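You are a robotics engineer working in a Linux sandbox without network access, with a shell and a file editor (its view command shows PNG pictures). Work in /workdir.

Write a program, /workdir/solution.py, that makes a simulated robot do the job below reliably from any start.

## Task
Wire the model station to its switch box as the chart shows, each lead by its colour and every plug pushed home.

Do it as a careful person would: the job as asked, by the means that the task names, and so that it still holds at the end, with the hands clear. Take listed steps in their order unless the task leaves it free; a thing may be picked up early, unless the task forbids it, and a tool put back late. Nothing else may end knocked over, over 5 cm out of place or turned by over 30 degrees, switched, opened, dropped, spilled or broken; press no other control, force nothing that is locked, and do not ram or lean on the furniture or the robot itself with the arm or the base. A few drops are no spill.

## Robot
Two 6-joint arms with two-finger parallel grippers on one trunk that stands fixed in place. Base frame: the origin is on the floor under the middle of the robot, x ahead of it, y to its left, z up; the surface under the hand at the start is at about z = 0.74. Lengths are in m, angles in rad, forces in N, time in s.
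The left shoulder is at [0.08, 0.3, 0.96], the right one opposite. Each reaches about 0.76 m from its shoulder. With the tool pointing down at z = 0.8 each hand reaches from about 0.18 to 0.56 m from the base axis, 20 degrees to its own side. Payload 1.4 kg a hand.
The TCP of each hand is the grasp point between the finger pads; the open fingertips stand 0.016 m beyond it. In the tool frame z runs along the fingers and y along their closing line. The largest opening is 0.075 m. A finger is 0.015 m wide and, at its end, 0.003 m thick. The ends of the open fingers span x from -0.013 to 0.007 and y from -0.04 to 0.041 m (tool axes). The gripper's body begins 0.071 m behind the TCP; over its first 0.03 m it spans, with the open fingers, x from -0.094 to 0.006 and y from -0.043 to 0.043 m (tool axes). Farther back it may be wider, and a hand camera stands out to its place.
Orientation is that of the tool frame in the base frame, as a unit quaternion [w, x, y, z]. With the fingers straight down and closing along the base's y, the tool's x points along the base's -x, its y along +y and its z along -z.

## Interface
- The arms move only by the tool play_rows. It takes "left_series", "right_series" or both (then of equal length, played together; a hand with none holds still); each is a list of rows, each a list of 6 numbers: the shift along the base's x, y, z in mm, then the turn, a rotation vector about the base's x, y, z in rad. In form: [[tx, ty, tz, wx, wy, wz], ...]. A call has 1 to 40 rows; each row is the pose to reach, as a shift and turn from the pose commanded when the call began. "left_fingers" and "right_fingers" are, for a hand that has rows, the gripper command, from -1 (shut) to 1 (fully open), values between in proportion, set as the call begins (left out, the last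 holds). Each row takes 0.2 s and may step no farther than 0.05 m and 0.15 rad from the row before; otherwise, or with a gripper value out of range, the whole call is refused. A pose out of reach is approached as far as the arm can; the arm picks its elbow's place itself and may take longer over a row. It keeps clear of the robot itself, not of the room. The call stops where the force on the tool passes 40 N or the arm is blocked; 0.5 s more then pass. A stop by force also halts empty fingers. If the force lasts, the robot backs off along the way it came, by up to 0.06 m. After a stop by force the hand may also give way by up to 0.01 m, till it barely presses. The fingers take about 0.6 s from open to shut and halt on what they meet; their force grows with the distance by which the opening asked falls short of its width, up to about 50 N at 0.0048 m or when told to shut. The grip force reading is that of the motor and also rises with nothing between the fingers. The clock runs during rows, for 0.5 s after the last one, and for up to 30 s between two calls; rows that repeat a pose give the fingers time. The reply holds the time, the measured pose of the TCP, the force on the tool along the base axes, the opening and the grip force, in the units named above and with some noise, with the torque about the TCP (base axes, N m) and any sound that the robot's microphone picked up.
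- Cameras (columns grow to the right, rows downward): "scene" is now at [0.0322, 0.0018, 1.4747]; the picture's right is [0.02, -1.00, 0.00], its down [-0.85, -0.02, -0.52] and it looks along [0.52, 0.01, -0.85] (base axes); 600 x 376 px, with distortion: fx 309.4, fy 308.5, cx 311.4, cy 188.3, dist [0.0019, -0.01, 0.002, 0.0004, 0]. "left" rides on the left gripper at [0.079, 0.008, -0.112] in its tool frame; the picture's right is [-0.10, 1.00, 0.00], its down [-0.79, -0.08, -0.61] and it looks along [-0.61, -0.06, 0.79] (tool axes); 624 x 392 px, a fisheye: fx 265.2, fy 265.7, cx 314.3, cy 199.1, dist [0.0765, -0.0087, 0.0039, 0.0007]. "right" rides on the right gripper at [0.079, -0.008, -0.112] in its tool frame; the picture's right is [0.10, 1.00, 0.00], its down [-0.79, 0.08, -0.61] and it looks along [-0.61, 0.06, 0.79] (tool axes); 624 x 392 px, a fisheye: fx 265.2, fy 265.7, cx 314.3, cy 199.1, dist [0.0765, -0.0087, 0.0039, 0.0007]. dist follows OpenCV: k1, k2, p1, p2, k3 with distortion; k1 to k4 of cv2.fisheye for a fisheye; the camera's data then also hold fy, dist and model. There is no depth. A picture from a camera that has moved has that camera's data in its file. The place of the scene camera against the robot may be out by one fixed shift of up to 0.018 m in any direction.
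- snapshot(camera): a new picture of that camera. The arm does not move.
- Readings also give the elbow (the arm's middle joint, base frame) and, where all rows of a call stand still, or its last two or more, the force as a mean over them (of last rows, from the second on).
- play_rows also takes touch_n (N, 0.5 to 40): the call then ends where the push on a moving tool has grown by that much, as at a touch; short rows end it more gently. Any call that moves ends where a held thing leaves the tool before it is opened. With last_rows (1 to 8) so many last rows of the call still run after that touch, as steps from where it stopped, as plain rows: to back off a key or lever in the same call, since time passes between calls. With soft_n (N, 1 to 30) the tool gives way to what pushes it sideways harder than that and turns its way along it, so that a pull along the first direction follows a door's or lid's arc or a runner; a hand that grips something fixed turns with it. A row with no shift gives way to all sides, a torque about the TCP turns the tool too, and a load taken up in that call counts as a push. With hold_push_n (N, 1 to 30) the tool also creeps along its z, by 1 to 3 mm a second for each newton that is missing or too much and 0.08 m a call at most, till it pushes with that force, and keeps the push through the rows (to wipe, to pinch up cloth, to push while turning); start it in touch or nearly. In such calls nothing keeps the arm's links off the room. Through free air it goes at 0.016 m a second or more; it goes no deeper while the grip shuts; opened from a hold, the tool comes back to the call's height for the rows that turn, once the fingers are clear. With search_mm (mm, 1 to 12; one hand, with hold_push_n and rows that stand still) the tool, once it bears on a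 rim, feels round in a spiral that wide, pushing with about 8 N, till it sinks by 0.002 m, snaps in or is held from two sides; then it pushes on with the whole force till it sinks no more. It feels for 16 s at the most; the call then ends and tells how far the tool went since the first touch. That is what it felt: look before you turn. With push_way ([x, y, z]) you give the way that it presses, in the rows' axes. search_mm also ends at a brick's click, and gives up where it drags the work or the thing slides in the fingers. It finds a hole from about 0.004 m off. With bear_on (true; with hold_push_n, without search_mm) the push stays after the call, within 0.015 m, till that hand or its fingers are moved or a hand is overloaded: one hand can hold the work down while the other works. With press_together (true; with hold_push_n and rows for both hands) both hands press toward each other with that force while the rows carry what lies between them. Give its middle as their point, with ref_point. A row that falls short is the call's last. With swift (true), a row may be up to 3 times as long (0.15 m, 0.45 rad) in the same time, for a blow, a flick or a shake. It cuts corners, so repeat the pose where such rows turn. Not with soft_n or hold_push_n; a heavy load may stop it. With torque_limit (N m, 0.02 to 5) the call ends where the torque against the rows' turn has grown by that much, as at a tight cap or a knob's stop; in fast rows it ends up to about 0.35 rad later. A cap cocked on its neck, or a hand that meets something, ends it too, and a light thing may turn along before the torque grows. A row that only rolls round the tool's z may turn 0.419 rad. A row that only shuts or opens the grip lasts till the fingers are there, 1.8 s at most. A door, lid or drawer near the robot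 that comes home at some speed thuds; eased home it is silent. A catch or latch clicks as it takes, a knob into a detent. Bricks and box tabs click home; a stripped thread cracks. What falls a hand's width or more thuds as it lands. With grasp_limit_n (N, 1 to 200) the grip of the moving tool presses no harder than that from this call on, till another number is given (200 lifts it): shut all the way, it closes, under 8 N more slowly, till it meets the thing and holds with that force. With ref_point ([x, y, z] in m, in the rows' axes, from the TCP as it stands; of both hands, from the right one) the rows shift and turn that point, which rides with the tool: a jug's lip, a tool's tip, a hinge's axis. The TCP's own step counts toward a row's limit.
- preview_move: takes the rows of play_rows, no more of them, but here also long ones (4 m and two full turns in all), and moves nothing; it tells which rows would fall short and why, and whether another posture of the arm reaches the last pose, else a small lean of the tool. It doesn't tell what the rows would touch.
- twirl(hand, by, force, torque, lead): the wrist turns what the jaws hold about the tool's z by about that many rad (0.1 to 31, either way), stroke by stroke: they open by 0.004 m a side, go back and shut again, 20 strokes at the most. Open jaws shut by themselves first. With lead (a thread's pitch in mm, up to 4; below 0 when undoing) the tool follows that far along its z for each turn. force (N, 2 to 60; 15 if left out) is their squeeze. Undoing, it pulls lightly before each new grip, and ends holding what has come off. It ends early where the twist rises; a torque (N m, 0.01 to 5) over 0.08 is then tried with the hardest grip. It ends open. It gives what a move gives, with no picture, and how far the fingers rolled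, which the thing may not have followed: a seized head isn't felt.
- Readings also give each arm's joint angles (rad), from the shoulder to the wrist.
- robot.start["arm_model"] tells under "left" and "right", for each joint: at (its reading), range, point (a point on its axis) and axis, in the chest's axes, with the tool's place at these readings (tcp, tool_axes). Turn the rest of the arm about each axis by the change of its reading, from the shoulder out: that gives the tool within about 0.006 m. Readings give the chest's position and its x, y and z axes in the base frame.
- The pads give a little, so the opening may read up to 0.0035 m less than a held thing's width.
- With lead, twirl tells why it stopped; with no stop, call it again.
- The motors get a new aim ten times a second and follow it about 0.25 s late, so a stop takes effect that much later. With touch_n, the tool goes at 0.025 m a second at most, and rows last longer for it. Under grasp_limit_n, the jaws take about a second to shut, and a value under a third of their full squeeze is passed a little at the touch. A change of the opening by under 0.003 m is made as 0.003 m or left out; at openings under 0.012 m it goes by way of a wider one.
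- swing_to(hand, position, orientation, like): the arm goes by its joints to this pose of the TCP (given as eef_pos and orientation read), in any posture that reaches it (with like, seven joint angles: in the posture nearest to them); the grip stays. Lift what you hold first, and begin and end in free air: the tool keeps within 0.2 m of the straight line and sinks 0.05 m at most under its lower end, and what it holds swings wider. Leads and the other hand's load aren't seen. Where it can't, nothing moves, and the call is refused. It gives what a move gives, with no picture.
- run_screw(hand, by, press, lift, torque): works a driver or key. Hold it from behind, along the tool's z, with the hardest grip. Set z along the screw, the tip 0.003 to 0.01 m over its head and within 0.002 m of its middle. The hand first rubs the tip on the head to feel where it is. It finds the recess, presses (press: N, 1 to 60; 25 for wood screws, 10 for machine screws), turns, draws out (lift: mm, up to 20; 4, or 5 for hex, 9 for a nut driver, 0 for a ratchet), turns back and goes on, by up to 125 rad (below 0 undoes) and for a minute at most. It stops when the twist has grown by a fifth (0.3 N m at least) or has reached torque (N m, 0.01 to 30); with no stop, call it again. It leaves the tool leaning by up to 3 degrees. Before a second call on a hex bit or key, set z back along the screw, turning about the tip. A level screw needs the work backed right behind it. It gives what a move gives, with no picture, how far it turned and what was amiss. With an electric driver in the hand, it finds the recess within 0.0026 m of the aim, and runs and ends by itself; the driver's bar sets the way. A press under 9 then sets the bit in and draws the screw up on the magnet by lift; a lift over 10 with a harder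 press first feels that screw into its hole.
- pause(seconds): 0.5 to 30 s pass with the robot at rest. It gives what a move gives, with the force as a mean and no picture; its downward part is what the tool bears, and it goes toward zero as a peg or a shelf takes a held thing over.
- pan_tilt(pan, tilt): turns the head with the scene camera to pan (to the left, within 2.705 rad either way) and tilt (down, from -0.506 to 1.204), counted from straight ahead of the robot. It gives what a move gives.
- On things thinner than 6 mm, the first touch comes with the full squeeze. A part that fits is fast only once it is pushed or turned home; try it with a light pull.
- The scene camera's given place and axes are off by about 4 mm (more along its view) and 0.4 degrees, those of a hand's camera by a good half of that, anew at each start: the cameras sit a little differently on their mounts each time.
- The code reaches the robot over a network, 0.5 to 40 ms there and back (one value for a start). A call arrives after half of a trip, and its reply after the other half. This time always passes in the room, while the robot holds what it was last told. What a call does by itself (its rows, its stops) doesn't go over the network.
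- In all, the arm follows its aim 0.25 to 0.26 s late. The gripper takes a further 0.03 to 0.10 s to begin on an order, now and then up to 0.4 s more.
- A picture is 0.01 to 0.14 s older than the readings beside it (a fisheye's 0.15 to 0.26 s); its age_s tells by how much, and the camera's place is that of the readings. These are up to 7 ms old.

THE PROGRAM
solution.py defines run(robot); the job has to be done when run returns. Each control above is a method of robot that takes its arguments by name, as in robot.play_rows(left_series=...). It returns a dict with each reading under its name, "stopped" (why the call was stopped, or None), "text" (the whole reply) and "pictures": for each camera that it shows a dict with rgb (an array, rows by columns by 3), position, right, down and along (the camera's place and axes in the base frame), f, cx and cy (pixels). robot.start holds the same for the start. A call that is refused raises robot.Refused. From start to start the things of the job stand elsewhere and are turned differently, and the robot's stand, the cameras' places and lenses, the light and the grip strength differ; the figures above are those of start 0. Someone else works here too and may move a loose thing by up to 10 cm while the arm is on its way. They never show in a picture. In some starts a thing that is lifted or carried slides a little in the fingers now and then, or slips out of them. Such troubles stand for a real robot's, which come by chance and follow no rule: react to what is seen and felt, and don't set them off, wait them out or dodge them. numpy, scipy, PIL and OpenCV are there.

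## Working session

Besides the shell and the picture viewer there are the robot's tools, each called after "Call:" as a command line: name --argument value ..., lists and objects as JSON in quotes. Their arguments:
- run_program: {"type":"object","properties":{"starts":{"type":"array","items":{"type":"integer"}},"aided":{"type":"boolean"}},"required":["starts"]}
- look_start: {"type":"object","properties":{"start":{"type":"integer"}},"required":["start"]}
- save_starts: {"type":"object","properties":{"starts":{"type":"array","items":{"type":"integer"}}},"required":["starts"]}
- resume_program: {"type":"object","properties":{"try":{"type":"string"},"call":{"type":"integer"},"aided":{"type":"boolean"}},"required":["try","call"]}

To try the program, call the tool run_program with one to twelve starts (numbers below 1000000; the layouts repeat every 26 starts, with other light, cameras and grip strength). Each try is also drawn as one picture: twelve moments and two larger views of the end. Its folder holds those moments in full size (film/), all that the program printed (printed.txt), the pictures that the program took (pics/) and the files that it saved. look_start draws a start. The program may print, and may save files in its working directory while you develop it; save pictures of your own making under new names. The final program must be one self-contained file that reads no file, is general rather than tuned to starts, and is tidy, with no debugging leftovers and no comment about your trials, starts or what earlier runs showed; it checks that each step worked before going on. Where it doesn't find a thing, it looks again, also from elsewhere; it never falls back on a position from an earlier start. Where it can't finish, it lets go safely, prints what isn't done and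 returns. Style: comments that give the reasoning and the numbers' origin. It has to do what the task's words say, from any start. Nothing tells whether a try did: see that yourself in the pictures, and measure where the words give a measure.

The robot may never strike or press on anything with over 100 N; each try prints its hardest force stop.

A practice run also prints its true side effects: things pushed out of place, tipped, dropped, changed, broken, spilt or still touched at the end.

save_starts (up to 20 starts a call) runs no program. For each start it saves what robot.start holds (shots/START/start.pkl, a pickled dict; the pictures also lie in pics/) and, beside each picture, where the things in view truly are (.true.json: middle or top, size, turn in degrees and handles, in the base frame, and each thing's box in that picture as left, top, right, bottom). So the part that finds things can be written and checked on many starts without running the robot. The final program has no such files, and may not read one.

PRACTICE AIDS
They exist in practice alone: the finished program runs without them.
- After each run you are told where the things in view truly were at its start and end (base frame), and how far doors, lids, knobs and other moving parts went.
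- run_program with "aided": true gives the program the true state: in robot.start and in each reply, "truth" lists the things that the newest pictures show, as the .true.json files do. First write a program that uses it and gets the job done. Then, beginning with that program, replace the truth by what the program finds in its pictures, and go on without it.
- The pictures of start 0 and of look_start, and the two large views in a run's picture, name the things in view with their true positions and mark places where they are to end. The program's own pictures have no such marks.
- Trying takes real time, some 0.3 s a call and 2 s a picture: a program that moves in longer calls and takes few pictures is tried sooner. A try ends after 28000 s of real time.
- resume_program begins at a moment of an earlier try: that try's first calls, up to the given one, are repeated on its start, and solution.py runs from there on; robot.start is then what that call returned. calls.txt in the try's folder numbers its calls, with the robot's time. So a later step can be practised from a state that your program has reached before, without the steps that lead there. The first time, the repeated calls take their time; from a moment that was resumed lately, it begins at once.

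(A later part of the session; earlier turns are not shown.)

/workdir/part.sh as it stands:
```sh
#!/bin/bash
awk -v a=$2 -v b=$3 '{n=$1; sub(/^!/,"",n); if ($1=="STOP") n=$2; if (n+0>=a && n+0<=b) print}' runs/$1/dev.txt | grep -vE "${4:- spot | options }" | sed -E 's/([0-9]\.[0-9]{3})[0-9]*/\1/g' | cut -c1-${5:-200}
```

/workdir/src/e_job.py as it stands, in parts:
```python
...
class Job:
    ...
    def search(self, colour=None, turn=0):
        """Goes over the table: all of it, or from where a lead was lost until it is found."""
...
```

```bash
cd /workdir; ./part.sh 023_start151 486 680 "^$" 200 | grep -vE "seen|look" | head -90; ls runs/023_start151 | head -20
```

```text
486 spot red (([0.387 0.411 0.746] -108 0.86 10 12))
486 spot yellow (([0.403 0.405 0.746] -108 0.71 10 12) ([0.490 0.411 0.746] -84 0.96 10 0))
486 spot green (([0.335 0.308 0.746] -101 0.94 10 0) ([0.362 0.347 0.746] -67 0.81 10 4.4))
486 spot blue (([0.640 0.447 0.746] -59 0.99 -1 0))
486 options ((red 4) (red 21.7))
488 spot red (([0.385 0.411 0.746] -107 0.85 10 12) ([0.360 0.424 0.746] -116 0.57 10 4.6))
488 spot yellow (([0.402 0.402 0.746] -105 0.76 10 12) ([0.490 0.411 0.746] -84 0.95 10 0))
488 spot green (([0.334 0.309 0.746] -103 1 10 0) ([0.361 0.348 0.746] -67 0.86 10 6.6))
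488 spot blue ()
488 options ((red 20.7) (red 9.8))
488 grip (red 0) red left body 0.008 [-7.0 0.0 20.0] True [0.360 0.424 0.746] -116 (5 7 1 1 0 0) hoist
490 hover [0.361 0.428 0.746] [-0.501 -0.865 -0.000] 0.573
492 plug [0.361 0.431 0.747] [-119.8 -18.0] -2.307 0.697 
499 down [-3.3 1.2 3.6] [-5.0 -2.2 11.0]
506 held [-0.022 -0.000 0.008] [-0.994 -0.000 -0.103] 0.010
506 bed (red 1) ([0.559 0.438 0.746] 34.3) 0.351
528 touch [-5.1 -14.3 -1.0] [-5.6 -0.7 -0.2]
529 nose [-0.022 -0.000 0.008] [-0.028 0.001 0.014] 0 False 
541 poke [-0.000 -0.000] [-2.0 -0.3 0.2] [-0.4 0.8 -1.7] [-0.4 0.8 -1.7] 0.048 [-5.7 -0.2 -1.4]
551 poke [-0.0 -1.5] [-1.9 -0.4 -2.2] [-0.5 0.8 -2.6] [-0.5 0.8 -2.6] 0.048 [-7.7 1.1 -0.4]
562 poke [0.5 1.5] [-0.8 0.8 1.7] [10.6 0.0 4.4] [11.0 0.3 4.2] 0.048 [-11.1 0.6 0.6]
563 push 11 16 [10.9 0.1 4.6] [-11.3 0.2 0.1]  
564 push 14 16 [11.1 0.3 4.6] [-14.0 0.7 0.2]  
565 push 14 16 [11.0 0.5 3.4] [-9.8 -1.2 0.4]  rock
566 push 16 16 [11.1 0.5 3.6] [-14.9 -1.2 -0.9]  
567 push 16 16 [11.5 0.4 2.6] [-11.1 -1.4 -0.4]  rock
568 eased [7.7 0.4 2.4] 0.010  9.5
575 push 11 18 [12.7 1.8 4.3] [-13.1 0.3 -1.0]  
576 push 14 18 [12.7 1.8 4.5] [-16.1 0.3 -0.2]  
577 push 14 18 [12.7 1.4 3.4] [-14.7 0.6 1.7]  rock
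578 push 18 18 [12.7 1.5 3.2] [-19.0 0.9 0.1]  
579 push 18 18 [12.7 1.2 2.4] [-18.0 -0.1 0.3]  rock
580 eased [12.3 0.2 1.3] 0.011  7
584 inspect red 0 [0.0 2.0] 0.074 True
586 inspect red 0 [0.0 2.0] 0.101 True
588 inspect red 0 [0.0 2.0] 0.205 True
602 push 11 18 [11.9 0.8 0.5] [-11.4 0.1 -0.1]  
603 push 14 18 [11.8 1.2 0.8] [-14.0 0.8 0.4]  
604 push 14 18 [11.9 0.9 0.8] [-13.6 -1.0 1.0]  rock
605 push 18 18 [12.0 0.9 0.6] [-19.1 -0.5 1.1]  
606 push 18 18 [12.1 0.7 0.5] [-18.8 -0.2 0.6]  rock
607 eased [11.5 -0.3 -0.4] 0.011  7.4
615 push 11 18 [13.1 2.3 1.0] [-14.1 0.7 0.4]  
616 push 14 18 [13.5 2.4 0.9] [-18.0 0.2 2.7]  
617 push 14 18 [13.6 2.2 0.5] [-15.3 -0.5 4.2]  rock
618 push 18 18 [13.3 2.3 0.5] [-19.9 0.1 4.8]  
619 push 18 18 [13.4 2.1 -0.1] [-19.4 -0.1 3.4]  rock
620 eased [12.7 0.3 -0.3] 0.011  6.3
624 spot red (([0.533 0.386 0.746] 19 0.9 11 0) ([0.454 0.203 0.745] -56 0.56 -1 12) ([0.450 0.209 0.746] -17 0.78 -1 1.1))
624 spot yellow (([0.491 0.409 0.746] -81 0.94 11 0))
624 spot green ()
624 spot blue (([0.640 0.446 0.746] -59 1 -1 0))
624 options ((red -0.3))
624 grip (red 1) red left body 0.008 [35.0 0.0 0.0] True [0.533 0.386 0.746] 19 (0 0 0 2 0 0) 
626 hover [0.532 0.386 0.746] [0.941 0.338 -0.000] 0.924
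628 plug [0.533 0.386 0.745] [20.1 4.5] -1.323 0.929 
635 down [1.8 -0.3 2.6] [-1.3 -1.0 5.5]
637 held [-0.008 0.000 0.021] [-0.816 -0.000 0.577] 0.011
652 touch [1.5 16.2 -1.7] [-7.6 0.1 0.3]
653 nose [-0.008 0.000 0.021] [-0.007 0.000 0.020] 0 True 
666 poke [-0.000 -0.000] [-0.672 -0.679 0.592] [4.4 2.0 1.1] [9.3 2.8 0.9] 0.118 [-10.6 0.1 -0.8]
667 push 11 17 [11.6 2.7 0.9] [-12.8 0.9 -0.9]  
668 push 14 17 [14.3 2.9 0.9] [-16.6 0.6 0.0] : snap 
670 eased [14.3 2.2 0.4] 0.011 : snap 3.5
672 options ((yellow 1.2) (yellow 13))
674 spot yellow (([0.491 0.409 0.746] -80 0.91 12 0) ([0.409 0.407 0.746] -108 0.91 12 12))
674 spot green (([0.341 0.309 0.746] -118 0.87 12 5.3) ([0.363 0.327 0.746] -95 0.72 12 12) ([0.363 0.327 0.746] -95 0.7 12 12))
674 spot blue ()
674 options ((yellow 12.7) (yellow 1.2))
674 grip (yellow 0) yellow left body 0.008 [35.0 0.0 0.0] True [0.491 0.409 0.746] -80 (0 0 1 1 0 0) hoist
676 hover [0.490 0.409 0.746] [0.162 -0.986 0.000] 0.955
678 plug [0.490 0.409 0.745] [-79.8 5.8] -1.769 0.951 
calls.txt
dev.txt
film
film.png
im00003.webp
im00005.webp
im00007.webp
im00009.webp
im00011.webp
im00013.webp
im00015.webp
im00017.webp
im00020.webp
im00022.webp
im00024.webp
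im00026.webp
im00028.webp
im00030.webp
im00032.webp
im00034.webp
```

```bash
cd /workdir; cat t45.py; ls runs/023_start151/im00{4[89],5,6[0-2]}* | tr '\n' ' '; python t45.py 023_start151 492 523 529 535 584 586 588 624
```

```text
from dv import *
st,C,L=load(sys.argv[1])
ims=[];labs=[]
for a in sys.argv[2:]:
    i=int(a)
    while not C[i][2].get('pictures'): i-=1
    p=picture(C,i); im=(255*(p['rgb'][...,::-1]/255)**.8).astype(np.uint8)
    im=im[::-1,::-1] if p.get('model')=='fisheye' else im
    ims.append(cv2.resize(im,(624,392))); labs.append(i)
mont(ims,'v/a.png',2 if len(ims)<7 else 3,1 if len(ims)<7 else .8,labels=labs)
runs/023_start151/im00485.webp runs/023_start151/im00487.webp runs/023_start151/im00489.webp runs/023_start151/im00491.webp runs/023_start151/im00522.webp runs/023_start151/im00528.webp runs/023_start151/im00534.webp runs/023_start151/im00583.webp runs/023_start151/im00585.webp runs/023_start151/im00587.webp runs/023_start151/im00589.webp runs/023_start151/im00623.webp runs/023_start151/im00625.webp runs/023_start151/im00627.webp 
```

View /workdir/v/a.png

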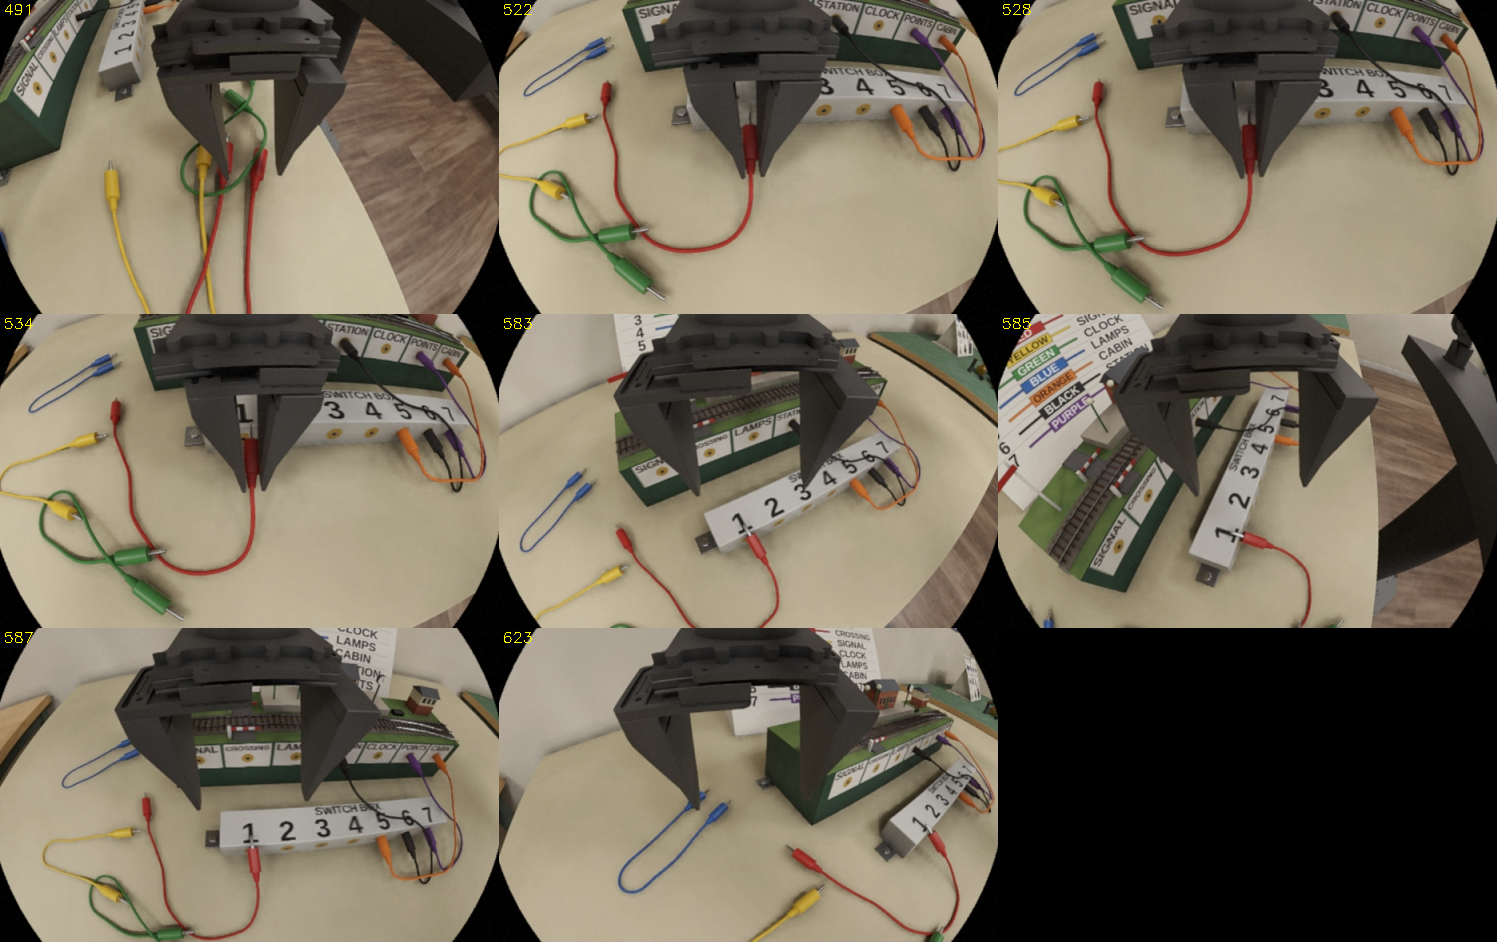

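```bash
cd /workdir; cat > t110.py <<'E'
import glob,re,sys,numpy as np
for f in sorted(glob.glob('runs/02[0-3]_start*/dev.txt')):
    cur=None;seq=[]
    out=[]
    for l in open(f):
        m=re.match(r'(\d+) (\w+) (.*)',l)
        if not m: continue
        if m[2]=='grip':
            if cur and seq: out.append((cur,seq))
            cur=m[1]+' '+m[3][:14]+re.search(r'\[.*?\]',m[3])[0];seq=[]
        if m[2]=='eased': seq.append(('S' if 'snap' in m[3] else '-')+m[1])
    if cur and seq: out.append((cur,seq))
    for c,s in out:
        if s[0][0]=='-' : print(f.split('/')[1],c,' '.join(s))
E
python t110.py; grep -n "BODY, \|^BODY\|^PIN\|^FINGER" -A1 src/[abd]*.py | head -20
```

```text
020_start32 602 (green 0) gree[15.0 0.0 0.0] -659 -676 -703 -716
021_start94 650 (yellow 0) yel[-7.0 0.0 0.0] -701
022_start114 513 (yellow 0) yel[-7.0 0.0 20.0] -566 S576
022_start123 84 (purple 0) pur[-7.0 0.0 -20.0] -148 S156
023_start131 851 (blue 1) blue [35.0 0.0 0.0] -902 S910
023_start139 826 (blue 0) blue [31.0 10.0 20.0] -884 S893
023_start151 488 (red 0) red le[-7.0 0.0 20.0] -568 -580 -607 -620
src/b_arm.py:10:FINGER = np.array([[0.0065, 0.002, 0.015], [-0.004, 0.002, 0.015], [0.007, 0.007, -0.008],
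src/b_arm.py-11-                   [-0.024, 0.007, -0.008], [0.008, 0.030, -0.058], [-0.068, 0.030, -0.058]])
--
src/d_plug.py:4:PIN, BODY, CONE, RADIUS = 0.014, 0.024, 0.012, 0.006  # a plug's parts, measured in close pictures
src/d_plug.py-5-LYING = TABLE + RADIUS
--
src/d_plug.py:7:RIMS = np.array([(s, RADIUS, a) for a in (90, -90) for s in np.linspace(-BODY, 0, 6)]
src/d_plug.py-8-                + [(0, RADIUS, a) for a in (-65, -45, -28, -10, 10, 28, 45, 65)]
src/d_plug.py:9:                + [(-BODY, RADIUS, a) for a in (115, -115, 135, -135, 152, -152)]
src/d_plug.py-10-                + [(-BODY - f * CONE, 0.0044 - 0.0018 * f, a) for f in (0.35, 0.6, 0.85) for a in (90, -90)])
--
src/d_plug.py:103:    shows = np.where(along < -BODY, behind > RADIUS * cos * 0.9,
src/d_plug.py-104-                     (along > -BODY) | square | (np.abs(across) > 0.0042) | (RADIUS * cos > 0.6 * CONE * sin))
```

```bash
cd /workdir; cat src/a_geom.py src/b_arm.py
```

```text
import re

import cv2
import numpy as np
from scipy.spatial.transform import Rotation

TABLE = 0.74
UP = np.array([0.0, 0.0, 1.0])
rad = np.radians


# ---------------------------------------------------------------- geometry

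def unit(v):
    v = np.asarray(v, float)
    return v / np.linalg.norm(v, axis=-1, keepdims=True)


def rotm(vector):
    return cv2.Rodrigues(np.array(vector, float).reshape(3, 1))[0]


def rotv(matrix):
    return cv2.Rodrigues(np.array(matrix, float))[0].ravel()


def squared_up(columns):
    """The rotation nearest to three rounded axes."""
    u, _, vt = np.linalg.svd(np.array(columns, float).T)
    return u @ vt


def wrap(angle):
    return (angle + np.pi) % (2 * np.pi) - np.pi


def heading(yaw, pitch=0.0):
    yaw, pitch = np.broadcast_arrays(yaw, pitch)
    return np.stack([np.cos(yaw) * np.cos(pitch), np.sin(yaw) * np.cos(pitch), np.sin(pitch)], -1)


def tool_axes(yaw, tilt, lean=0.0):
    """Fingers down, tilted toward the heading yaw and then leant about that heading."""
    return rotm([0, 0, yaw]) @ rotm([lean, 0, 0]) @ rotm([0, -tilt, 0]) @ np.diag([-1.0, 1.0, -1.0])


def lattice(origin, across, down, nx, ny):
    return origin + np.arange(nx)[None, :, None] * across + np.arange(ny)[:, None, None] * down


def vertex(three):
    """Offset of a parabola's top from the middle one of three samples."""
    bend = 2 * three[1] - three[0] - three[2]
    return 0.5 * (three[2] - three[0]) / bend if bend > 1e-9 else 0.0


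class View:
    """A picture with its camera model; p and R are the camera's place and axes."""

    def __init__(self, picture):
        self.rgb = np.asarray(picture["rgb"], np.float32)
        # Red and blue are enough to tell gold, white, green and black apart.
        self.tone = np.ascontiguousarray(self.rgb[..., ::2])
        self.given_p = np.array(picture["position"], float)
        self.given_R = squared_up([picture["right"], picture["down"], picture["along"]])
        self.p, self.R = self.given_p, self.given_R
        self.f = np.array([picture["f"], picture.get("fy", picture["f"])])
        self.c = np.array([picture["cx"], picture["cy"]])
        self.k = np.array(picture.get("dist", np.zeros(5)), float)
        self.fisheye = picture.get("model") == "fisheye"
        self.free = np.ones(self.rgb.shape[:2], np.uint8)  # pixels that the robot does not cover
        if self.fisheye:
            rows, cols = np.indices(self.free.shape)
            self.free[np.hypot(cols - self.c[0], rows - self.c[1]) > 1.19 * self.f[0]] = 0  # black beyond the lens
        self.maps = {}

    def project(self, points):
        x, y, z = np.moveaxis((np.asarray(points, float) - self.p) @ self.R, -1, 0)
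        k = self.k
        if self.fisheye:
            r = np.hypot(x, y) + 1e-12
            t = np.minimum(np.arctan2(r, z), 1.6)
            t2 = t * t
            s = t * (1 + t2 * (k[0] + t2 * (k[1] + t2 * (k[2] + t2 * k[3])))) / r
            return np.stack([x * s, y * s], -1) * self.f + self.c
        z = np.maximum(z, 0.6 * np.hypot(x, y) + 1e-9)  # the lens model folds back far outside the picture
        x, y = x / z, y / z
        r2 = x * x + y * y
        s = 1 + r2 * (k[0] + r2 * (k[1] + r2 * k[4]))
        return np.stack([x * s + 2 * k[2] * x * y + k[3] * (r2 + 2 * x * x),
                         y * s + k[2] * (r2 + 2 * y * y) + 2 * k[3] * x * y], -1) * self.f + self.c

    @staticmethod
    def pick(image, uv):
        uv = np.asarray(uv, np.float32)
        grid = uv.reshape(-1, uv.shape[-2] if uv.ndim > 2 else 1, 2)
        values = cv2.remap(image, grid, None, cv2.INTER_LINEAR)
        return values.reshape(uv.shape[:-1] + image.shape[2:])

    def sample(self, image, points):
        return self.pick(image, self.project(points))

    def sees(self, points):
        return self.sample(self.free, points) > 0

    def cover(self, corners, margin):
        """Marks the outline of a convex solid, grown by margin pixels, as hidden."""
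        hull = cv2.convexHull(np.round(self.project(corners)).astype(np.int32))
        cv2.fillConvexPoly(self.free, hull, 0)
        if margin:
            cv2.polylines(self.free, [hull], True, 0, 2 * margin)


# ---------------------------------------------------------------- arms

JOINTS = [0, 1, 3, 4, 5, 6]  # the model's third joint is a dummy
# N m/rad: the slope of the torque reading over the lag behind the command, pressing on a fixed thing.
STIFFNESS = np.array([80.0, 80.0, 80.0, 10.0, 10.0, 10.0])
# rad per N m that the joints bend beyond their motors: what the readings move while a plug stands in its socket.
BENDING = np.array([0.0018, 0.0004, 0.0003, 0.004, 0.004, 0.0])
# Corners of one finger in the tool frame: x, thickness, z (measured in side views).
FINGER = np.array([[0.0065, 0.002, 0.015], [-0.004, 0.002, 0.015], [0.007, 0.007, -0.008],
                   [-0.024, 0.007, -0.008], [0.008, 0.030, -0.058], [-0.068, 0.030, -0.058]])
# Points all over its side, so close that no corner of the rig can poke between them.
SKIN = np.vstack([np.linspace(np.linspace(*FINGER[k:k + 2], 7), np.linspace(*FINGER[k + 2:k + 4], 7), rows).reshape(-1, 3)
                  for k, rows in ((0, 2), (2, 7))])
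# The gripper's body, and last the hand's camera and its bracket, which count as balls of 30 mm radius.
HAND = np.array([[x, y, z] for x in np.linspace(-0.094, 0.006, 6) for y in (-0.043, 0, 0.043) for z in (-0.071, -0.11)]
                + [[0.079, 0, -0.112], [0.04, 0, -0.12]])


class Setback(Exception):
    """A step did not work; the job goes on by looking again."""


class Chain:
    """Kinematics of one arm."""

    def __init__(self, model, chest):
        self.at = np.array(model["at"])[JOINTS]
        self.low, self.high = np.array(model["range"])[JOINTS].T
        self.points = np.array(model["point"])[JOINTS] + chest
        self.axes = unit(np.array(model["axis"])[JOINTS])
        self.tcp = np.array(model["tcp"]) + chest
        self.tool = squared_up(model["tool_axes"])
        self.hand = np.linalg.norm(self.tcp - self.points[3])  # from the wrist to the TCP

    def frames(self, q):
        """The tool's place and axes, and a point on and the direction of each joint's axis."""
        R, t, points, axes = np.eye(3), np.zeros(3), [], []
        for point, axis, angle in zip(self.points, self.axes, q - self.at):
            points.append(R @ point + t)
            axes.append(R @ axis)
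            R = R @ rotm(axis * angle)
            t = points[-1] - R @ point
        return R @ self.tcp + t, R @ self.tool, np.array(points), np.array(axes)

    def pose(self, q):
        return self.frames(q)[:2]

    def jacobian(self, q, at):
        _, _, points, axes = self.frames(q)
        return np.vstack([np.cross(axes, at - points).T, axes.T])

    def weight_torques(self, q):
        """Gravity's torque on each joint, for a rough guess of the links' masses (kg)."""
        p, R, points, axes = self.frames(q)
        links = [(1.0, points[1:3].mean(0)), (0.9, points[2:4].mean(0)), (0.4, points[3:5].mean(0)),
                 (0.4, points[5]), (0.7, p - 0.12 * R[:, 2])]
        torques = np.zeros(6)
        for n, (mass, middle) in enumerate(links, 2):
            torques[:n] += (np.cross(middle - points[:n], -9.8 * mass * UP) * axes[:n]).sum(1)
        return torques

    def solve(self, p, R, q=None):
        """Joint angles for a tool pose, elbow up, whatever the joints' limits; None if out of reach."""
        if np.linalg.norm(p - self.hand * R[:, 2] - self.points[0]) > 0.6:  # far beyond upper arm and forearm
            return None
        if q is None:
            swing = np.arctan2(*(p - self.hand * R[:, 2] - self.points[0])[1::-1])
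            roll = wrap(np.arctan2(-R[0, 1], R[1, 1]) - swing)
            q = np.array([swing * self.axes[0, 2], 0.6, 1.4, 0.6, 1.57, -roll * self.axes[0, 2]])
        for _ in range(25):
            at, turned, points, axes = self.frames(q)
            miss = np.r_[p - at, 0.2 * rotv(R @ turned.T)]  # 0.2 m, the hand's length, weighs turn against shift
            if np.abs(miss).max() < 3e-5:
                return q
            J = np.vstack([np.cross(axes, at - points).T, 0.2 * axes.T])
            step = np.linalg.solve(J.T @ J + 2e-5 * np.eye(6), J.T @ miss)
            q = q + step * min(1.0, 0.5 / np.abs(step).max())
            q[2] = max(q[2], 0.05)
        return None

    def room(self, q):
        """rad left to the nearest joint limit. An elbow is stretched out at 0.3 rad, and gains little reach before."""
        return min((q - self.low).min(), (self.high - q).min(), (q[2] - 0.3) / 2.5)


class Arm:
    """Moves one arm in terms of where its hand truly is."""

    # Unknowns per arm and their spread: joint zeros (rad), sag (rad per N m), camera mount (m, rad).
    MEAN = np.r_[np.zeros(6), 0, 0.002, 0, 0.009, 0.006, 0, np.zeros(6)]
    SPREAD = np.r_[[0.03] * 6, 1e-5, 0.002, 0.002, 0.01, 0.01, 0.01, [0.0025] * 3, [0.004] * 3]

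    def __init__(self, robot, side):
        self.robot, self.side = robot, side
        self.sign = 1 if side == "left" else -1
        self.chain = Chain(robot.start["arm_model"][side], np.array(robot.start["chest position"]))
        self.errors = self.MEAN.copy()
        self.rest = (np.zeros(3), np.eye(3))  # what the newest picture showed beyond the model
        self.read(robot.start)
        self.command = self.q.copy()
        self.lead = np.zeros(6)  # by which the command makes up for friction
        self.bend = np.zeros(6)  # of the joints under the present push
        self.sounds, self.shut, self.still = "", False, True
        self.adrift = False  # after a stop, the pose from which the robot counts its rows is only roughly known

    def read(self, reply):
        R = Rotation.from_quat(np.roll(reply[self.side + "_orientation"], -1)).as_matrix()
        # The pose reads finer than the joint angles do.
        rough = np.array(reply[self.side + "_joint angles"])[JOINTS]
        fine = self.chain.solve(np.array(reply[self.side + "_eef_pos"]), R, rough)
        self.q = rough if fine is None else fine
        self.gap = reply[self.side + "_finger_gap"]
        self.force = np.array(reply[self.side + "_force"])
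        self.reply = reply

    def offsets(self, q):
        return self.errors[:6] + self.errors[6:12] * self.chain.weight_torques(q)

    def pose(self, q=None):
        q = self.q - self.bend if q is None else q
        p, R = self.chain.pose(q + self.offsets(q))
        shift, turn = self.rest
        return turn @ p + shift, turn @ R

    def angles(self, p, R, near=None):
        """Motor angles that truly bring the tool to this pose, or None."""
        shift, turn = self.rest
        q = self.chain.solve(turn.T @ (p - shift), turn.T @ R, near)
        return None if q is None else q - self.offsets(q - self.errors[:6])

    def hull(self, pose, gap):
        """Points on the hand, the fingers' first, and how far it reaches around each."""
        p, R = pose
        points = np.vstack(self.fingers(pose, gap, SKIN) + [HAND @ R.T + p])
        return points, np.r_[np.zeros(len(points) - 2), 0.03, 0.03]

    def spare(self, q, gap=0.028):
        """How far the hand stays off the robot's own body, both truly and by the readings, which the robot goes by.

        The plate and the shoulders on it are as large as preview_move takes them to be.
        """
        points, radii = map(np.concatenate, zip(self.hull(self.chain.pose(q), gap), self.hull(self.pose(q), gap)))
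        x, y, z = points.T
        plate = np.linalg.norm(np.maximum([x - 0.16, np.abs(y) - 0.41, z - 0.848], 0), axis=0)
        shoulder = np.linalg.norm(np.maximum([np.hypot(x - 0.06, np.abs(y) - 0.3) - 0.06, z - 1.0], 0), axis=0)
        return (np.minimum(plate, shoulder) - radii).min()

    def room(self, p, R, gap=0.028):
        """rad left to the joints' limits, with 0.1 m of room to the robot's body counted as one; -1 out of reach."""
        q = self.angles(p, R)
        return -1.0 if q is None else min(self.chain.room(q), self.spare(q, gap) / 0.1)

    def torques(self, q, force, at):
        """What the joints must give for the hand to exert just this force at a point."""
        return self.chain.jacobian(q, at)[:3].T @ force

    def play(self, commands, opening=None, step=0.04, hold=1, **options):
        """Runs the joints through these commands, step m a row at most. False if the robot stopped it."""
        path, last = [], self.command
        for q in commands:
            n = 1
            while True:
                qs = [last + (q - last) * k / n for k in range(n + 1)]
                poses = [self.chain.pose(x) for x in qs]
                # 0.13 rad leaves a margin to the 0.15 rad that a row may turn.
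                excess = max(max(np.linalg.norm(b[0] - a[0]) / step, np.linalg.norm(rotv(b[1] @ a[1].T)) / 0.13)
                             for a, b in zip(poses, poses[1:]))
                if excess <= 1:
                    break
                n = int(np.ceil(n * excess))
            path += list(zip(qs[1:], poses[1:]))
            last = q
        path += path[-1:] * hold
        self.still = hold >= 2
        if opening is not None:
            self.shut = opening == 0
            options[self.side + "_fingers"] = float(np.clip(2 * opening / 0.075 - 1, -1, 1))
        while path:
            p0, R0 = self.chain.pose(self.command)
            # Rotation vectors stay unambiguous while a call turns by well under half a turn.
            count = next((k for k, (_, (_, R)) in enumerate(path[:40]) if np.trace(R @ R0.T) < -0.5), 40)
            rows = [np.r_[1000 * (p - p0), rotv(R @ R0.T)].round(5).tolist() for _, (p, R) in path[:count]]
            self.read(self.robot.play_rows(**{self.side + "_series": rows}, **options))
            self.sounds += "".join(self.reply["text"].partition("heard")[2].splitlines()[:1])
            TRACE(self, path[len(rows) - 1][0])
            done = len(rows)
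            if self.reply["stopped"] or "out of reach" in self.reply["text"]:
                self.adrift = True
                # A row that the robot reaches only with a small lean of the tool ends the call, but counts as played.
                short = re.search(r"\(row (\d+):.*short by ([\d.]+) m and ([\d.]+) rad", self.reply["text"])
                if self.reply["stopped"] or not short or float(short[2]) > 0.003 or float(short[3]) > 0.1:
                    self.command, self.bend = self.q.copy(), np.zeros(6)
                    return False
                done = int(short[1])
            self.command, path = path[done - 1][0], path[done:]
        return True

    def swing(self, p, R):
        """The one move that takes a whole pose and not a shift, after which the command is known again."""
        q, like = self.near(p, R), np.zeros(7)
        like[JOINTS] = q
        p, R = self.chain.pose(q)
        self.read(self.robot.swing_to(hand=self.side, position=p.tolist(), like=like.tolist(),
                                      orientation=np.roll(Rotation.from_matrix(R).as_quat(), 1).tolist()))
        self.adrift = bool(self.reply["stopped"])
        self.command = self.q.copy() if self.adrift else q

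    def move(self, commands, **options):
        """A move through free air, which nothing should stop or hold back."""
        self.bend = np.zeros(6)
        if not self.play(commands, **options):
            raise Setback("the arm was stopped")
        self.lead = np.clip(0.7 * (self.command - self.q), -0.02, 0.02)

    def lag(self):
        return np.linalg.norm(self.chain.pose(self.command)[0] - self.chain.pose(self.q)[0])

    def grip(self, opening):
        for _ in range(2):  # a stop by force halts the fingers too
            if self.play([self.command], opening=opening, hold=5):  # 1.2 s: the fingers may begin 0.5 s late
                break

    def path(self, poses):
        """Commands that lead through tool poses on straight lines."""
        p0, q, commands = self.pose()[0], self.q, []
        for p, R in poses:
            end = self.angles(p, R)
            if end is None:
                raise Setback("out of reach")
            start, n = q, int(np.ceil(max(np.linalg.norm(p - p0) / 0.04, np.abs(end - q).max() / 0.4)))
            for k in np.arange(1, n) / n:
                # The turn follows the joints, so that the wrist goes round the way it can.
                between = start + (end - start) * k
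                q = self.angles(p0 + (p - p0) * k, self.pose(between)[1], between)
                commands.append(between if q is None or self.chain.room(q) < 0 else q)
            commands.append(end)
            q, p0 = end, p
        return commands

    def go(self, poses, **options):
        self.move(self.path(poses), **options)

    def near(self, p, R):
        q = self.angles(p, R, self.q)
        if q is None:
            raise Setback("out of reach")
        return q

    def step(self, p, R):
        """A small move. Friction stops the joints short, so the command learns to lead by most of what is missed."""
        goal, lead = self.near(p, R), self.lead
        self.move([goal + lead], step=0.012)
        self.lead = np.clip(lead + 0.7 * (goal - self.q), -0.02, 0.02)

    def settle(self, p, R, within=0.0008):
        for _ in range(5):
            self.step(p, R)
            if np.linalg.norm(self.pose()[0] - p) < within:
                break

    def press(self, poses, force, at, step=0.008):
        """Exerts a force, acting at the tool's point at, in poses that are already in touch.

        Commanding the tool deeper would fold the soft wrist; each joint is given just its own share instead.
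        """
        commands = []
        for p, R in poses:
            q = self.near(p, R)
            torques = self.torques(q, force, p + R @ at)
            self.bend = BENDING * torques
            commands.append(q + self.lead + torques / STIFFNESS + self.bend)
        return self.play(commands, step=step, hold=2)

    def strength(self, q, way, at):
        """The hardest push in N, up to 30. An arm counts as blocked once it lags by 0.2 m, or its wrist by 0.5 rad."""
        give = self.torques(q, way, at) * (1 / STIFFNESS + BENDING)
        here = self.chain.pose(q)[0]
        return next((force for force in range(30, 0, -1)
                     if self.chain.room(q + force * give) > 0.03 and np.abs(force * give).max() < 0.42
                     and np.linalg.norm(self.chain.pose(q + force * give)[0] - here) < 0.17), 0)

    def fingers(self, pose=None, gap=None, shape=FINGER):
        """Points on the inner and outer sides of both fingers, in the base frame."""
        p, R = pose or self.pose()
        half = (self.gap if gap is None else gap) / 2
        points = np.vstack([shape * [1, 0, 1], shape]) + [0, half, 0]
        return [(points * [1, s, 1]) @ R.T + p for s in (1, -1)]

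    def place(self, view):
        """Puts a picture's camera where the model of the arm's errors says it is."""
        p0, R0 = self.chain.pose(self.q)
        p, R = self.pose()
        view.p = p + R @ (R0.T @ (view.given_p - p0) + self.errors[12:15])
        view.R = R @ rotm(self.errors[15:]) @ R0.T @ view.given_R

    def pin(self, view):
        """The reverse: takes the hand to be where a tracked picture says."""
        p, R = view.p, view.R
        self.rest = (np.zeros(3), np.eye(3))
        self.place(view)
        turn = R @ view.R.T
        self.rest = (p - turn @ view.p, turn)
        view.p, view.R = p, R

    def sensitivity(self, view):
        """Shift and turn of the camera for a change in each unknown."""
        J = self.chain.jacobian(self.q + self.offsets(self.q), view.p)
        return np.hstack([J, J * self.chain.weight_torques(self.q), np.kron(np.eye(2), self.pose()[1])])

    def snapshot(self):
        if not self.still:  # the arm trails by 0.26 s, and a picture is up to 0.26 s older than the readings
            self.play([self.command], hold=2)
        view = View(self.robot.snapshot(camera=self.side)["pictures"][self.side])
        self.place(view)
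        for finger in self.fingers():
            view.cover(finger, 2)
        # The gripper's body fills the middle of the picture's bottom.
        rows, cols = view.free.shape
        view.free[int(0.74 * rows):, int(0.2 * cols):int(0.8 * cols)] = 0
        return view
```

```bash
cd /workdir; cat > t111.py <<'E'
import glob,re,sys,numpy as np
rows=[]
for f in sorted(glob.glob('runs/02[1-3]_start*/dev.txt')):
    cur=None
    for l in open(f):
        m=re.match(r'(\d+) (\w+) (.*)',l)
        if not m: continue
        V=[np.array(v.split(),float) for v in re.findall(r'\[([-\d. ]*)\]',m[3])]
        if m[2]=='grip': cur=dict(run=f.split('/')[1][:3]+'_'+f.split('/')[1][9:],call=m[1],what=m[3][1:10],ang=V[0],pokes=0,seq='')
        if m[2]=='held': cur['axis']=V[1];cur['gap']=m[3].split()[-1]
        if m[2]=='touch': cur['touch']=V[0][0]
        if m[2]=='nose':
            cur['n0'],cur['n1']=V[0],V[1]; cur['dp']=re.search(r'\] (-?\d+) (True|False)',m[3]).groups(); rows.append(cur)
        if m[2]=='poke': cur['pokes']+=1
        if m[2]=='eased': cur['seq']+='S' if 'snap' in m[3] else '-'
def overlap(n,a):
    s=np.arange(0,0.04,0.0002); P=n-s[:,None]*a
    inside=(P[:,2]<0.015)&(P[:,0]>np.interp(P[:,2],[-0.008,0.015],[-0.024,-0.004]))
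    return 24-1000*s[np.argmax(inside)] if inside.any() else -16
for r in rows: r['o']=overlap(r['n1'],r['axis']); r['o0']=overlap(r['n0'],r['axis'])
print(len(rows))
for r in sorted(rows,key=lambda r:r['o'])[:22]:
    print(r['run'],r['call'],r['what'],r['ang'],r['gap'],'touch',r['touch'],'ov %.1f->%.1f'%(r['o0'],r['o']),r['n1'],r['dp'],r['pokes'],r['seq'])
import collections
d=collections.defaultdict(list)
for r in rows: d[r['ang'][0]].append(r)
for k in sorted(d): print(k,len(d[k]),'ov',np.round(np.percentile([r['o'] for r in d[k]],[0,50]),1),'pokes',np.mean([r['pokes'] for r in d[k]]).round(1),'nosnap',sum(r['seq'][:1]!='S' for r in d[k]))
E
python t111.py
```

```text
505
021_94 650 yellow 0) [-7.  0.  0.] 0.0111 touch -9.0 ov 14.0->-16.0 [-0.0335  0.0012  0.0171] ('0', 'True') 1 -
023_151 488 red 0) re [-7.  0. 20.] 0.0107 touch -5.1 ov 9.6->-16.0 [-0.0284  0.0014  0.014 ] ('0', 'False') 3 ----
021_94 541 red 0) re [  0. -10.   0.] 0.0115 touch -2.9 ov 7.6->-0.8 [-0.029   0.0013  0.0151] ('0', 'True') 1 S
021_20 744 blue 0) b [35. 10. 30.] 0.0108 touch -8.6 ov 11.6->0.4 [-0.0192 -0.001   0.0282] ('-3', 'True') 1 S
022_120 445 red 0) re [  0. -10.   0.] 0.011 touch -4.7 ov 7.4->1.4 [-0.0285  0.0013  0.0129] ('0', 'True') 1 S
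021_23 97 purple 0) [ 35. -20. -30.] 0.0105 touch -1.5 ov 6.4->2.2 [-0.0095  0.0013  0.0273] ('0', 'True') 1 S
021_24 768 blue 0) b [35. 20. 30.] 0.0102 touch 0.6 ov 1.6->2.4 [-0.0054 -0.0012  0.0274] ('4', 'True') 0 
022_104 729 blue 0) b [35. 10.  0.] 0.0109 touch -7.1 ov 13.6->2.8 [-0.0174 -0.0002  0.0269] ('0', 'False') 1 S
022_107 418 orange 1) [35. 10. 30.] 0.0106 touch -8.6 ov 10.2->3.0 [-0.0191 -0.0001  0.0269] ('-12', 'True') 1 S
021_94 981 blue 0) b [ -7. -10.  20.] 0.0115 touch -4.9 ov 10.6->3.8 [-0.0261  0.0017  0.0103] ('0', 'False') 4 S
022_112 598 yellow 0) [0. 0. 0.] 0.0108 touch -1.2 ov 7.4->4.4 [-0.029  -0.0003  0.0086] ('0', 'True') 1 S
021_58 489 yellow 0) [15.  0.  0.] 0.0109 touch 0.1 ov 7.8->4.6 [-0.02    0.0005  0.02  ] ('0', 'True') 1 S
021_70 83 purple 0) [ 15. -20.  10.] 0.0106 touch 1.5 ov -1.8->4.6 [-0.0155  0.0002  0.0201] ('0', 'True') 1 S
023_142 461 red 0) re [25.  0.  0.] 0.0112 touch -4.3 ov 10.8->5.0 [-0.0227  0.0003  0.0212] ('0', 'True') 1 S
022_123 917 yellow 1) [40.  0.  0.] 0.0108 touch -1.0 ov 12.6->5.2 [-0.0072 -0.0009  0.0271] ('12', 'True') 10 
023_143 409 red 0) re [ 7.  0. 10.] 0.0108 touch -1.8 ov 8.6->5.2 [-0.0248  0.0004  0.0147] ('0', 'True') 1 S
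021_94 436 orange 0) [0. 0. 0.] 0.0115 touch -1.1 ov 9.4->5.4 [-0.0284 -0.      0.0082] ('0', 'True') 1 S
022_112 172 black 0)  [0. 0. 0.] 0.0111 touch -2.0 ov 9.4->5.4 [-0.0282 -0.0003  0.0084] ('0', 'True') 1 S
022_112 422 red 0) re [0. 0. 0.] 0.0111 touch -1.5 ov 7.2->5.4 [-0.0276  0.      0.0091] ('0', 'True') 1 S
021_94 83 purple 0) [ 0. 10.  0.] 0.0115 touch -1.7 ov 11.8->5.8 [-0.0292 -0.0012  0.0069] ('0', 'True') 2 S
022_114 742 blue 0) b [35. 20. 20.] 0.011 touch -0.4 ov 10.2->5.8 [-0.0087  0.0008  0.0254] ('6', 'True') 3 S
022_120 590 yellow 0) [-7.  0.  0.] 0.0108 touch -1.5 ov 9.0->5.8 [-0.0269  0.0001  0.0073] ('0', 'True') 2 S
-7.0 13 ov [-16.    7.6] pokes 2.0 nosnap 4
0.0 27 ov [-0.8  8. ] pokes 1.4 nosnap 0
7.0 7 ov [5.2 8.2] pokes 1.0 nosnap 0
15.0 35 ov [4.6 9. ] pokes 1.1 nosnap 0
25.0 55 ov [ 5.  11.4] pokes 1.0 nosnap 0
31.0 13 ov [ 9.8 13.6] pokes 1.0 nosnap 1
35.0 348 ov [ 0.4 13.8] pokes 1.1 nosnap 3
40.0 7 ov [ 5.2 14. ] pokes 2.3 nosnap 1
```

```bash
cd /workdir; cat src/c_rig.py
```

```text
# ---------------------------------------------------------------- station and switch box

CELL = 0.0006  # m a pixel in straightened faces: about what a hand's camera resolves when close


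class Unit:
    """The station or the box. pose is x, y and yaw of the foot of its front's middle; local x leads into it."""

    def __init__(self, pitch, socket_z, width, height, depth):
        self.pitch, self.socket_z = pitch, socket_z
        self.width, self.height, self.depth = width, height, depth
        self.pose = np.zeros(3)

    def world(self, local, pose=None):
        x, y, yaw = self.pose if pose is None else pose
        return np.asarray(local, float) @ rotm(yaw * UP).T + [x, y, TABLE]

    def local(self, points):
        return (np.asarray(points, float) - [*self.pose[:2], TABLE]) @ rotm(self.pose[2] * UP)

    def socket(self, k):
        """Socket k, counted from the left and from 0."""
        return self.world([0, (3 - k) * self.pitch, self.socket_z])

    def distance(self, points):
        """Of points from the unit's block."""
        half = np.array([self.depth, self.width, self.height]) / 2
        return np.linalg.norm(np.maximum(np.abs(self.local(points) - half * [1, 0, 1]) - half, 0), axis=-1)


class Face:
    """A unit's front or top as a straightened picture, with marks that can be found again."""

    RIM = 50   # cells around the face
    HALF = 15  # a mark is a patch of 19 mm, enough for a socket's ring

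    def __init__(self, owner, top=False):
        self.owner = owner
        rim = self.RIM * CELL
        self.across = np.array([0, -CELL, 0])
        if top:
            self.normal, self.down, tall = UP, np.array([-CELL, 0, 0]), owner.depth
            self.origin = np.array([owner.depth + rim, owner.width / 2 + rim, owner.height])
        else:
            self.normal, self.down, tall = np.array([-1.0, 0, 0]), -CELL * UP, owner.height
            self.origin = np.array([0, owner.width / 2 + rim, owner.height + rim])
        self.points = lattice(self.origin, self.across, self.down,
                              int(owner.width / CELL) + 2 * self.RIM, int(tall / CELL) + 2 * self.RIM)
        self.texture, self.marks = None, []
        self.total, self.weights = 0.0, 1e-9

    def cell(self, local):
        return tuple(int(round((local - self.origin) @ way / CELL ** 2)) for way in (self.across, self.down))

    def sketch(self, labels):
        """Draws a front from its measures: 14.6 mm gold rings, on the station in 59 by 40 mm white labels."""
        owner = self.owner
        y, z = self.points[..., 1], self.points[..., 2]
        dy, dz = (y / owner.pitch + 0.5) % 1 * owner.pitch - owner.pitch / 2, z - owner.socket_z
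        beyond = np.abs(y) > 3.5 * owner.pitch
        layers = [(np.minimum(owner.width / 2 - np.abs(y), z), (0.15, 0.15) if labels else (0.85, 0.85))]
        if labels:
            layers += [(np.minimum(0.0295 - np.abs(dy), 0.0198 - np.abs(dz - 0.0047)) - beyond, (1, 1)),
                       (np.minimum(0.026 - np.abs(dy), 0.005 - np.abs(dz - 0.0175)) - beyond, (0.65, 0.65))]
        layers += [(0.0073 - np.hypot(dy, dz) - beyond, (0.8, 0.25)),
                   (0.0022 - np.hypot(dy, dz) - beyond, (0.15, 0.15))]
        image = np.full(y.shape + (2,), (0.9, 0.75))  # the table's tone
        for depth, tone in layers:
            image += np.clip(depth / CELL + 0.5, 0, 1)[..., None] * (tone - image)
        self.texture = cv2.GaussianBlur(image.astype(np.float32), (0, 0), 1.5)
        self.marks = [self.cell([0, k * owner.pitch, owner.socket_z]) for k in range(-3, 4)]
        if labels:
            self.marks += [self.cell([0, (k + 0.5) * owner.pitch, owner.socket_z - 0.013]) for k in range(-4, 4)]

    def gather(self, view):
        """Adds a tracked picture to the face's mean picture; near and square views count most."""
        points = self.owner.world(self.points)
        rays = self.owner.local(view.p) - self.points
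        weight = view.sees(points) * (np.maximum(rays @ self.normal, 0) / (rays ** 2).sum(-1) ** 1.25) ** 3
        weight = cv2.GaussianBlur(cv2.erode(weight, np.ones((15, 15))), (0, 0), 3)[..., None]
        self.total, self.weights = self.total + weight * view.sample(view.tone, points), self.weights + weight

    def learn(self, marks):
        """Adds marks in the lettering, so that the face can be tracked when plugs hide its rings."""
        self.texture = (self.total / self.weights).astype(np.float32)
        self.marks = self.marks + [self.cell(mark) for mark in marks]

    def matches(self, view, reach):
        """Looks for each mark within reach (m) of where it should be: (unit, place on it, pixel)."""
        if not self.marks:
            return []
        h, r = self.HALF, int(reach / CELL)
        cols, rows = np.array(self.marks).T
        places = self.points[rows, cols]
        facing = unit(self.owner.local(view.p) - places) @ self.normal > 0.22
        found = []
        for i, j, place, ok in zip(cols, rows, places, facing & view.sees(self.owner.world(places))):
            if not ok:
                continue
            corner = place - (h + r) * (self.across + self.down)
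            side = 2 * (h + r) + 1
            patch = view.sample(view.tone, self.owner.world(lattice(corner, self.across, self.down, side, side)))
            fit = cv2.matchTemplate(patch, self.texture[j - h:j + h + 1, i - h:i + h + 1], cv2.TM_CCOEFF_NORMED)
            _, score, _, (a, b) = cv2.minMaxLoc(fit)
            if score > 0.78 and 0 < a < 2 * r and 0 < b < 2 * r:
                seen = (place + (a - r + vertex(fit[b, a - 1:a + 2])) * self.across
                        + (b - r + vertex(fit[b - 1:b + 2, a])) * self.down)
                found.append((self.owner, place, view.project(self.owner.world(seen))))
        return found

    def slide(self, view, pose, sideways, upward):
        """Slides the whole face in its plane over a picture: the best likeness and its shift."""
        k = 4
        cut = np.s_[self.RIM:-self.RIM + 12:k, self.RIM - 12:-self.RIM + 12:k]
        model = np.ascontiguousarray(cv2.GaussianBlur(self.texture, (0, 0), 2.5)[cut])
        nx, ny = int(sideways / CELL / k), int(upward / CELL / k)
        corner = self.points[cut][0, 0] - k * (nx * self.across + ny * self.down)
        points = lattice(corner, k * self.across, k * self.down, model.shape[1] + 2 * nx, model.shape[0] + 2 * ny)
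        fit = cv2.matchTemplate(view.sample(view.tone, self.owner.world(points, pose)), model, cv2.TM_CCOEFF_NORMED)
        _, score, _, (a, b) = cv2.minMaxLoc(fit)
        return score, k * ((a - nx) * self.across + (b - ny) * self.down)


class Rig:
    """Station and box, which are screwed down and so also serve to calibrate the arms.

    One Kalman filter holds their poses and both arms' errors; every picture that shows them improves it.
    """

    GAP = 0.105  # from the box's front to the station's, as built; refined by the filter
    # What the model of an arm leaves unexplained in one picture (m, rad).
    UNEXPLAINED = np.array([0.0007] * 3 + [0.0025] * 3)

    def __init__(self, arms):
        self.arms = arms
        self.station = Unit(pitch=0.062, socket_z=0.0575, width=0.454, height=0.085, depth=0.13)
        self.box = Unit(pitch=0.042, socket_z=0.018, width=0.316, height=0.0334, depth=0.0445)
        self.front, self.box_front, self.box_top = Face(self.station), Face(self.box), Face(self.box, top=True)
        self.front.sketch(labels=True)
        self.box_front.sketch(labels=False)
        # The scene camera places both to 15 mm and 1 degree, and much better against each other.
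        both, each = np.diag([0.015, 0.015, 0.02]) ** 2, np.diag([0.002, 0.002, 0.005]) ** 2
        self.information = np.diag(np.r_[np.ones(6), Arm.SPREAD, Arm.SPREAD] ** -2.0)
        self.information[:6, :6] = np.linalg.inv(np.block([[both + each, both], [both, both + each]]))
        self.state = np.r_[np.zeros(6), Arm.MEAN, Arm.MEAN]

    @property
    def state(self):
        return np.r_[self.station.pose, self.box.pose, self.arms[0].errors, self.arms[1].errors]

    @state.setter
    def state(self, x):
        self.station.pose, self.box.pose, self.arms[0].errors, self.arms[1].errors = np.split(x.copy(), [3, 6, 24])

    def distance(self, points):
        """Of points from the station, the models on its top, the chart behind it, the box, and the lugs of both."""
        local = self.station.local(points)
        blocks = [((0.0, 0.13), 0.227, 0.085), ((0.012, 0.13), 0.22, 0.17), ((0.13, 0.45), 0.18, 0.4),
                  ((-self.GAP, -0.06), 0.158, 0.034), ((-0.093, -0.072), 0.18, 0.005), ((0.054, 0.105), 0.25, 0.005)]
        return np.min([np.linalg.norm(np.maximum(np.maximum([x0, -half, -1] - local, local - [x1, half, top]), 0), axis=-1)
                       for (x0, x1), half, top in blocks], 0)

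    def hides(self, view, points):
        """Whether the rig covers points near the table or stands between them and a camera."""
        rays = view.p - points
        rays = rays / rays[..., 2:]
        return np.any([self.distance(points + rays * height) < 0.002 for height in (0, 0.026, 0.075, 0.15)], 0)

    def locate(self, view):
        """The station's pose in a scene picture, coarse to fine, and how well it fits."""
        best, pose = -1.0, np.array([0.52, 0.0, 0.0])
        for depth, turn, count, sideways in ((0.20, 0.4, (41, 11), 0.3), (0.008, 0.05, (9, 11), 0.015)):
            start = pose
            for dx in np.linspace(-depth, depth, count[0]):
                for yaw in np.linspace(-turn, turn, count[1]):
                    trial = start + [dx, 0, yaw]
                    score, shift = self.front.slide(view, trial, sideways, 0)
                    if score > best:
                        best, pose = score, np.r_[self.station.world(shift, trial)[:2], trial[2]]
        return pose, best

    def set(self, pose):
        self.station.pose = pose.copy()
        self.box.pose = np.r_[self.station.world([-self.GAP, 0, 0])[:2], pose[2]]

    def lock(self, arm, view):
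        """First contact of an uncalibrated camera, which may be 6 degrees and 2 cm off, with the rig."""
        middle = self.station.socket(3)
        ray = unit(middle - view.p)

        def aim(sideways, upward):
            score, shift = self.front.slide(view, self.station.pose, sideways, upward)
            seen = unit(self.station.world(self.station.local(middle) + shift) - view.p)
            view.R = rotm(np.cross(seen, ray)) @ view.R
            return score, view.p, view.R

        _, p, R = aim(0, 0.06)
        guesses = []
        for nearer in np.linspace(-0.024, 0.024, 7):
            for roll in rad(np.linspace(-6, 6, 9)):
                view.p, view.R = p + nearer * ray, rotm(ray * roll) @ R
                aim(0.05, 0.012)
                guesses.append(aim(0.01, 0.005))
        for _, view.p, view.R in sorted(guesses, key=lambda guess: -guess[0])[:8]:
            # The labels repeat, but 17 of the 22 sketched marks fit only if both rows are matched the right way.
            if self.track(arm, view, (0.012, 0.006, 0.003), least=17):
                return True
        return False

    def track(self, arm, view, reaches=(0.007, 0.003), least=7, learn=True):
        """Corrects the camera's pose and the filter by the marks in a picture. False if too few fit.

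        An arm that presses on something bends, so the filter must not learn from such a picture.
        """
        before, rest = self.state, arm.rest
        for reach in reaches:
            found = [m for face in (self.front, self.box_front, self.box_top) for m in face.matches(view, reach)]
            if len(found) < 7:
                break
            information, misses = self.adjust(arm, view, found, before)
        else:
            view.fit = (int((misses < 1.2).sum()), len(found), float(np.median(misses)))  # DEV
            if (misses < 1.2).sum() >= max(least, 0.6 * len(found)):
                if learn:
                    self.information = information
                else:
                    self.state = before
                    arm.pin(view)
                return True
        self.state, arm.rest = before, rest
        arm.place(view)
        return False

    def adjust(self, arm, view, found, before):
        """Gauss-Newton on the filter's state and this picture's own six unknowns, deaf to wrong matches."""
        n = len(before)
        prior = np.zeros((n + 6, n + 6))
        prior[:n, :n], prior[n:, n:] = self.information, np.diag(self.UNEXPLAINED ** -2)
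        pixels = np.array([m[2] for m in found])
        first = 6 + 18 * self.arms.index(arm)
        change = np.zeros(n + 6)
        for scale in (30, 8, 3, 1.5, 0.8, 0.6, 0.6, None):
            self.state = before + change[:n]
            arm.rest = (np.zeros(3), np.eye(3))
            arm.place(view)
            view.p, view.R = view.p + change[n:n + 3], rotm(change[n + 3:]) @ view.R
            arm.pin(view)
            points = np.array([owner.world(place) for owner, place, _ in found])
            at = view.project(points)
            misses = np.linalg.norm(pixels - at, axis=1)
            if scale is None:
                break
            slope = np.stack([(view.project(points + 1e-5 * e) - at) / 1e-5 for e in np.eye(3)], -1)
            H = np.zeros((len(found), 2, n + 6))
            H[..., n:] = np.concatenate([-slope, np.cross(slope, (points - view.p)[:, None])], -1)
            H[..., first:first + 18] = H[..., n:] @ arm.sensitivity(view)
            for row, point, gradient, (owner, _, _) in zip(H, points, slope, found):
                k = 0 if owner is self.station else 3
                row[:, k:k + 2] = gradient[:, :2]
                row[:, k + 2] = gradient @ np.cross(UP, point - owner.world([0, 0, 0]))
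            # Marks match to about 0.4 pixels.
            weights = np.repeat(1 / (1 + (misses / scale) ** 2), 2) / 0.4 ** 2
            H = H.reshape(-1, n + 6)
            total = prior + H.T * weights @ H
            change += np.linalg.solve(total, H.T * weights @ (pixels - at).ravel() - prior @ change)
        return total[:n, :n] - total[:n, n:] @ np.linalg.solve(total[n:, n:], total[n:, :n]), misses

    def gather(self, view):
        self.front.gather(view)
        self.box_top.gather(view)

    def learn(self):
        station, box = self.station, self.box
        self.front.learn([[0, k * station.pitch + dy, station.socket_z + 0.0145]
                                 for k in range(-3, 4) for dy in (-0.016, 0.016)])
        self.box_top.learn([[0.0145, k * box.pitch, box.height] for k in range(-3, 4)]
                           + [[0.036, dy, box.height] for dy in (-0.03, -0.01, 0.01, 0.03)])
```

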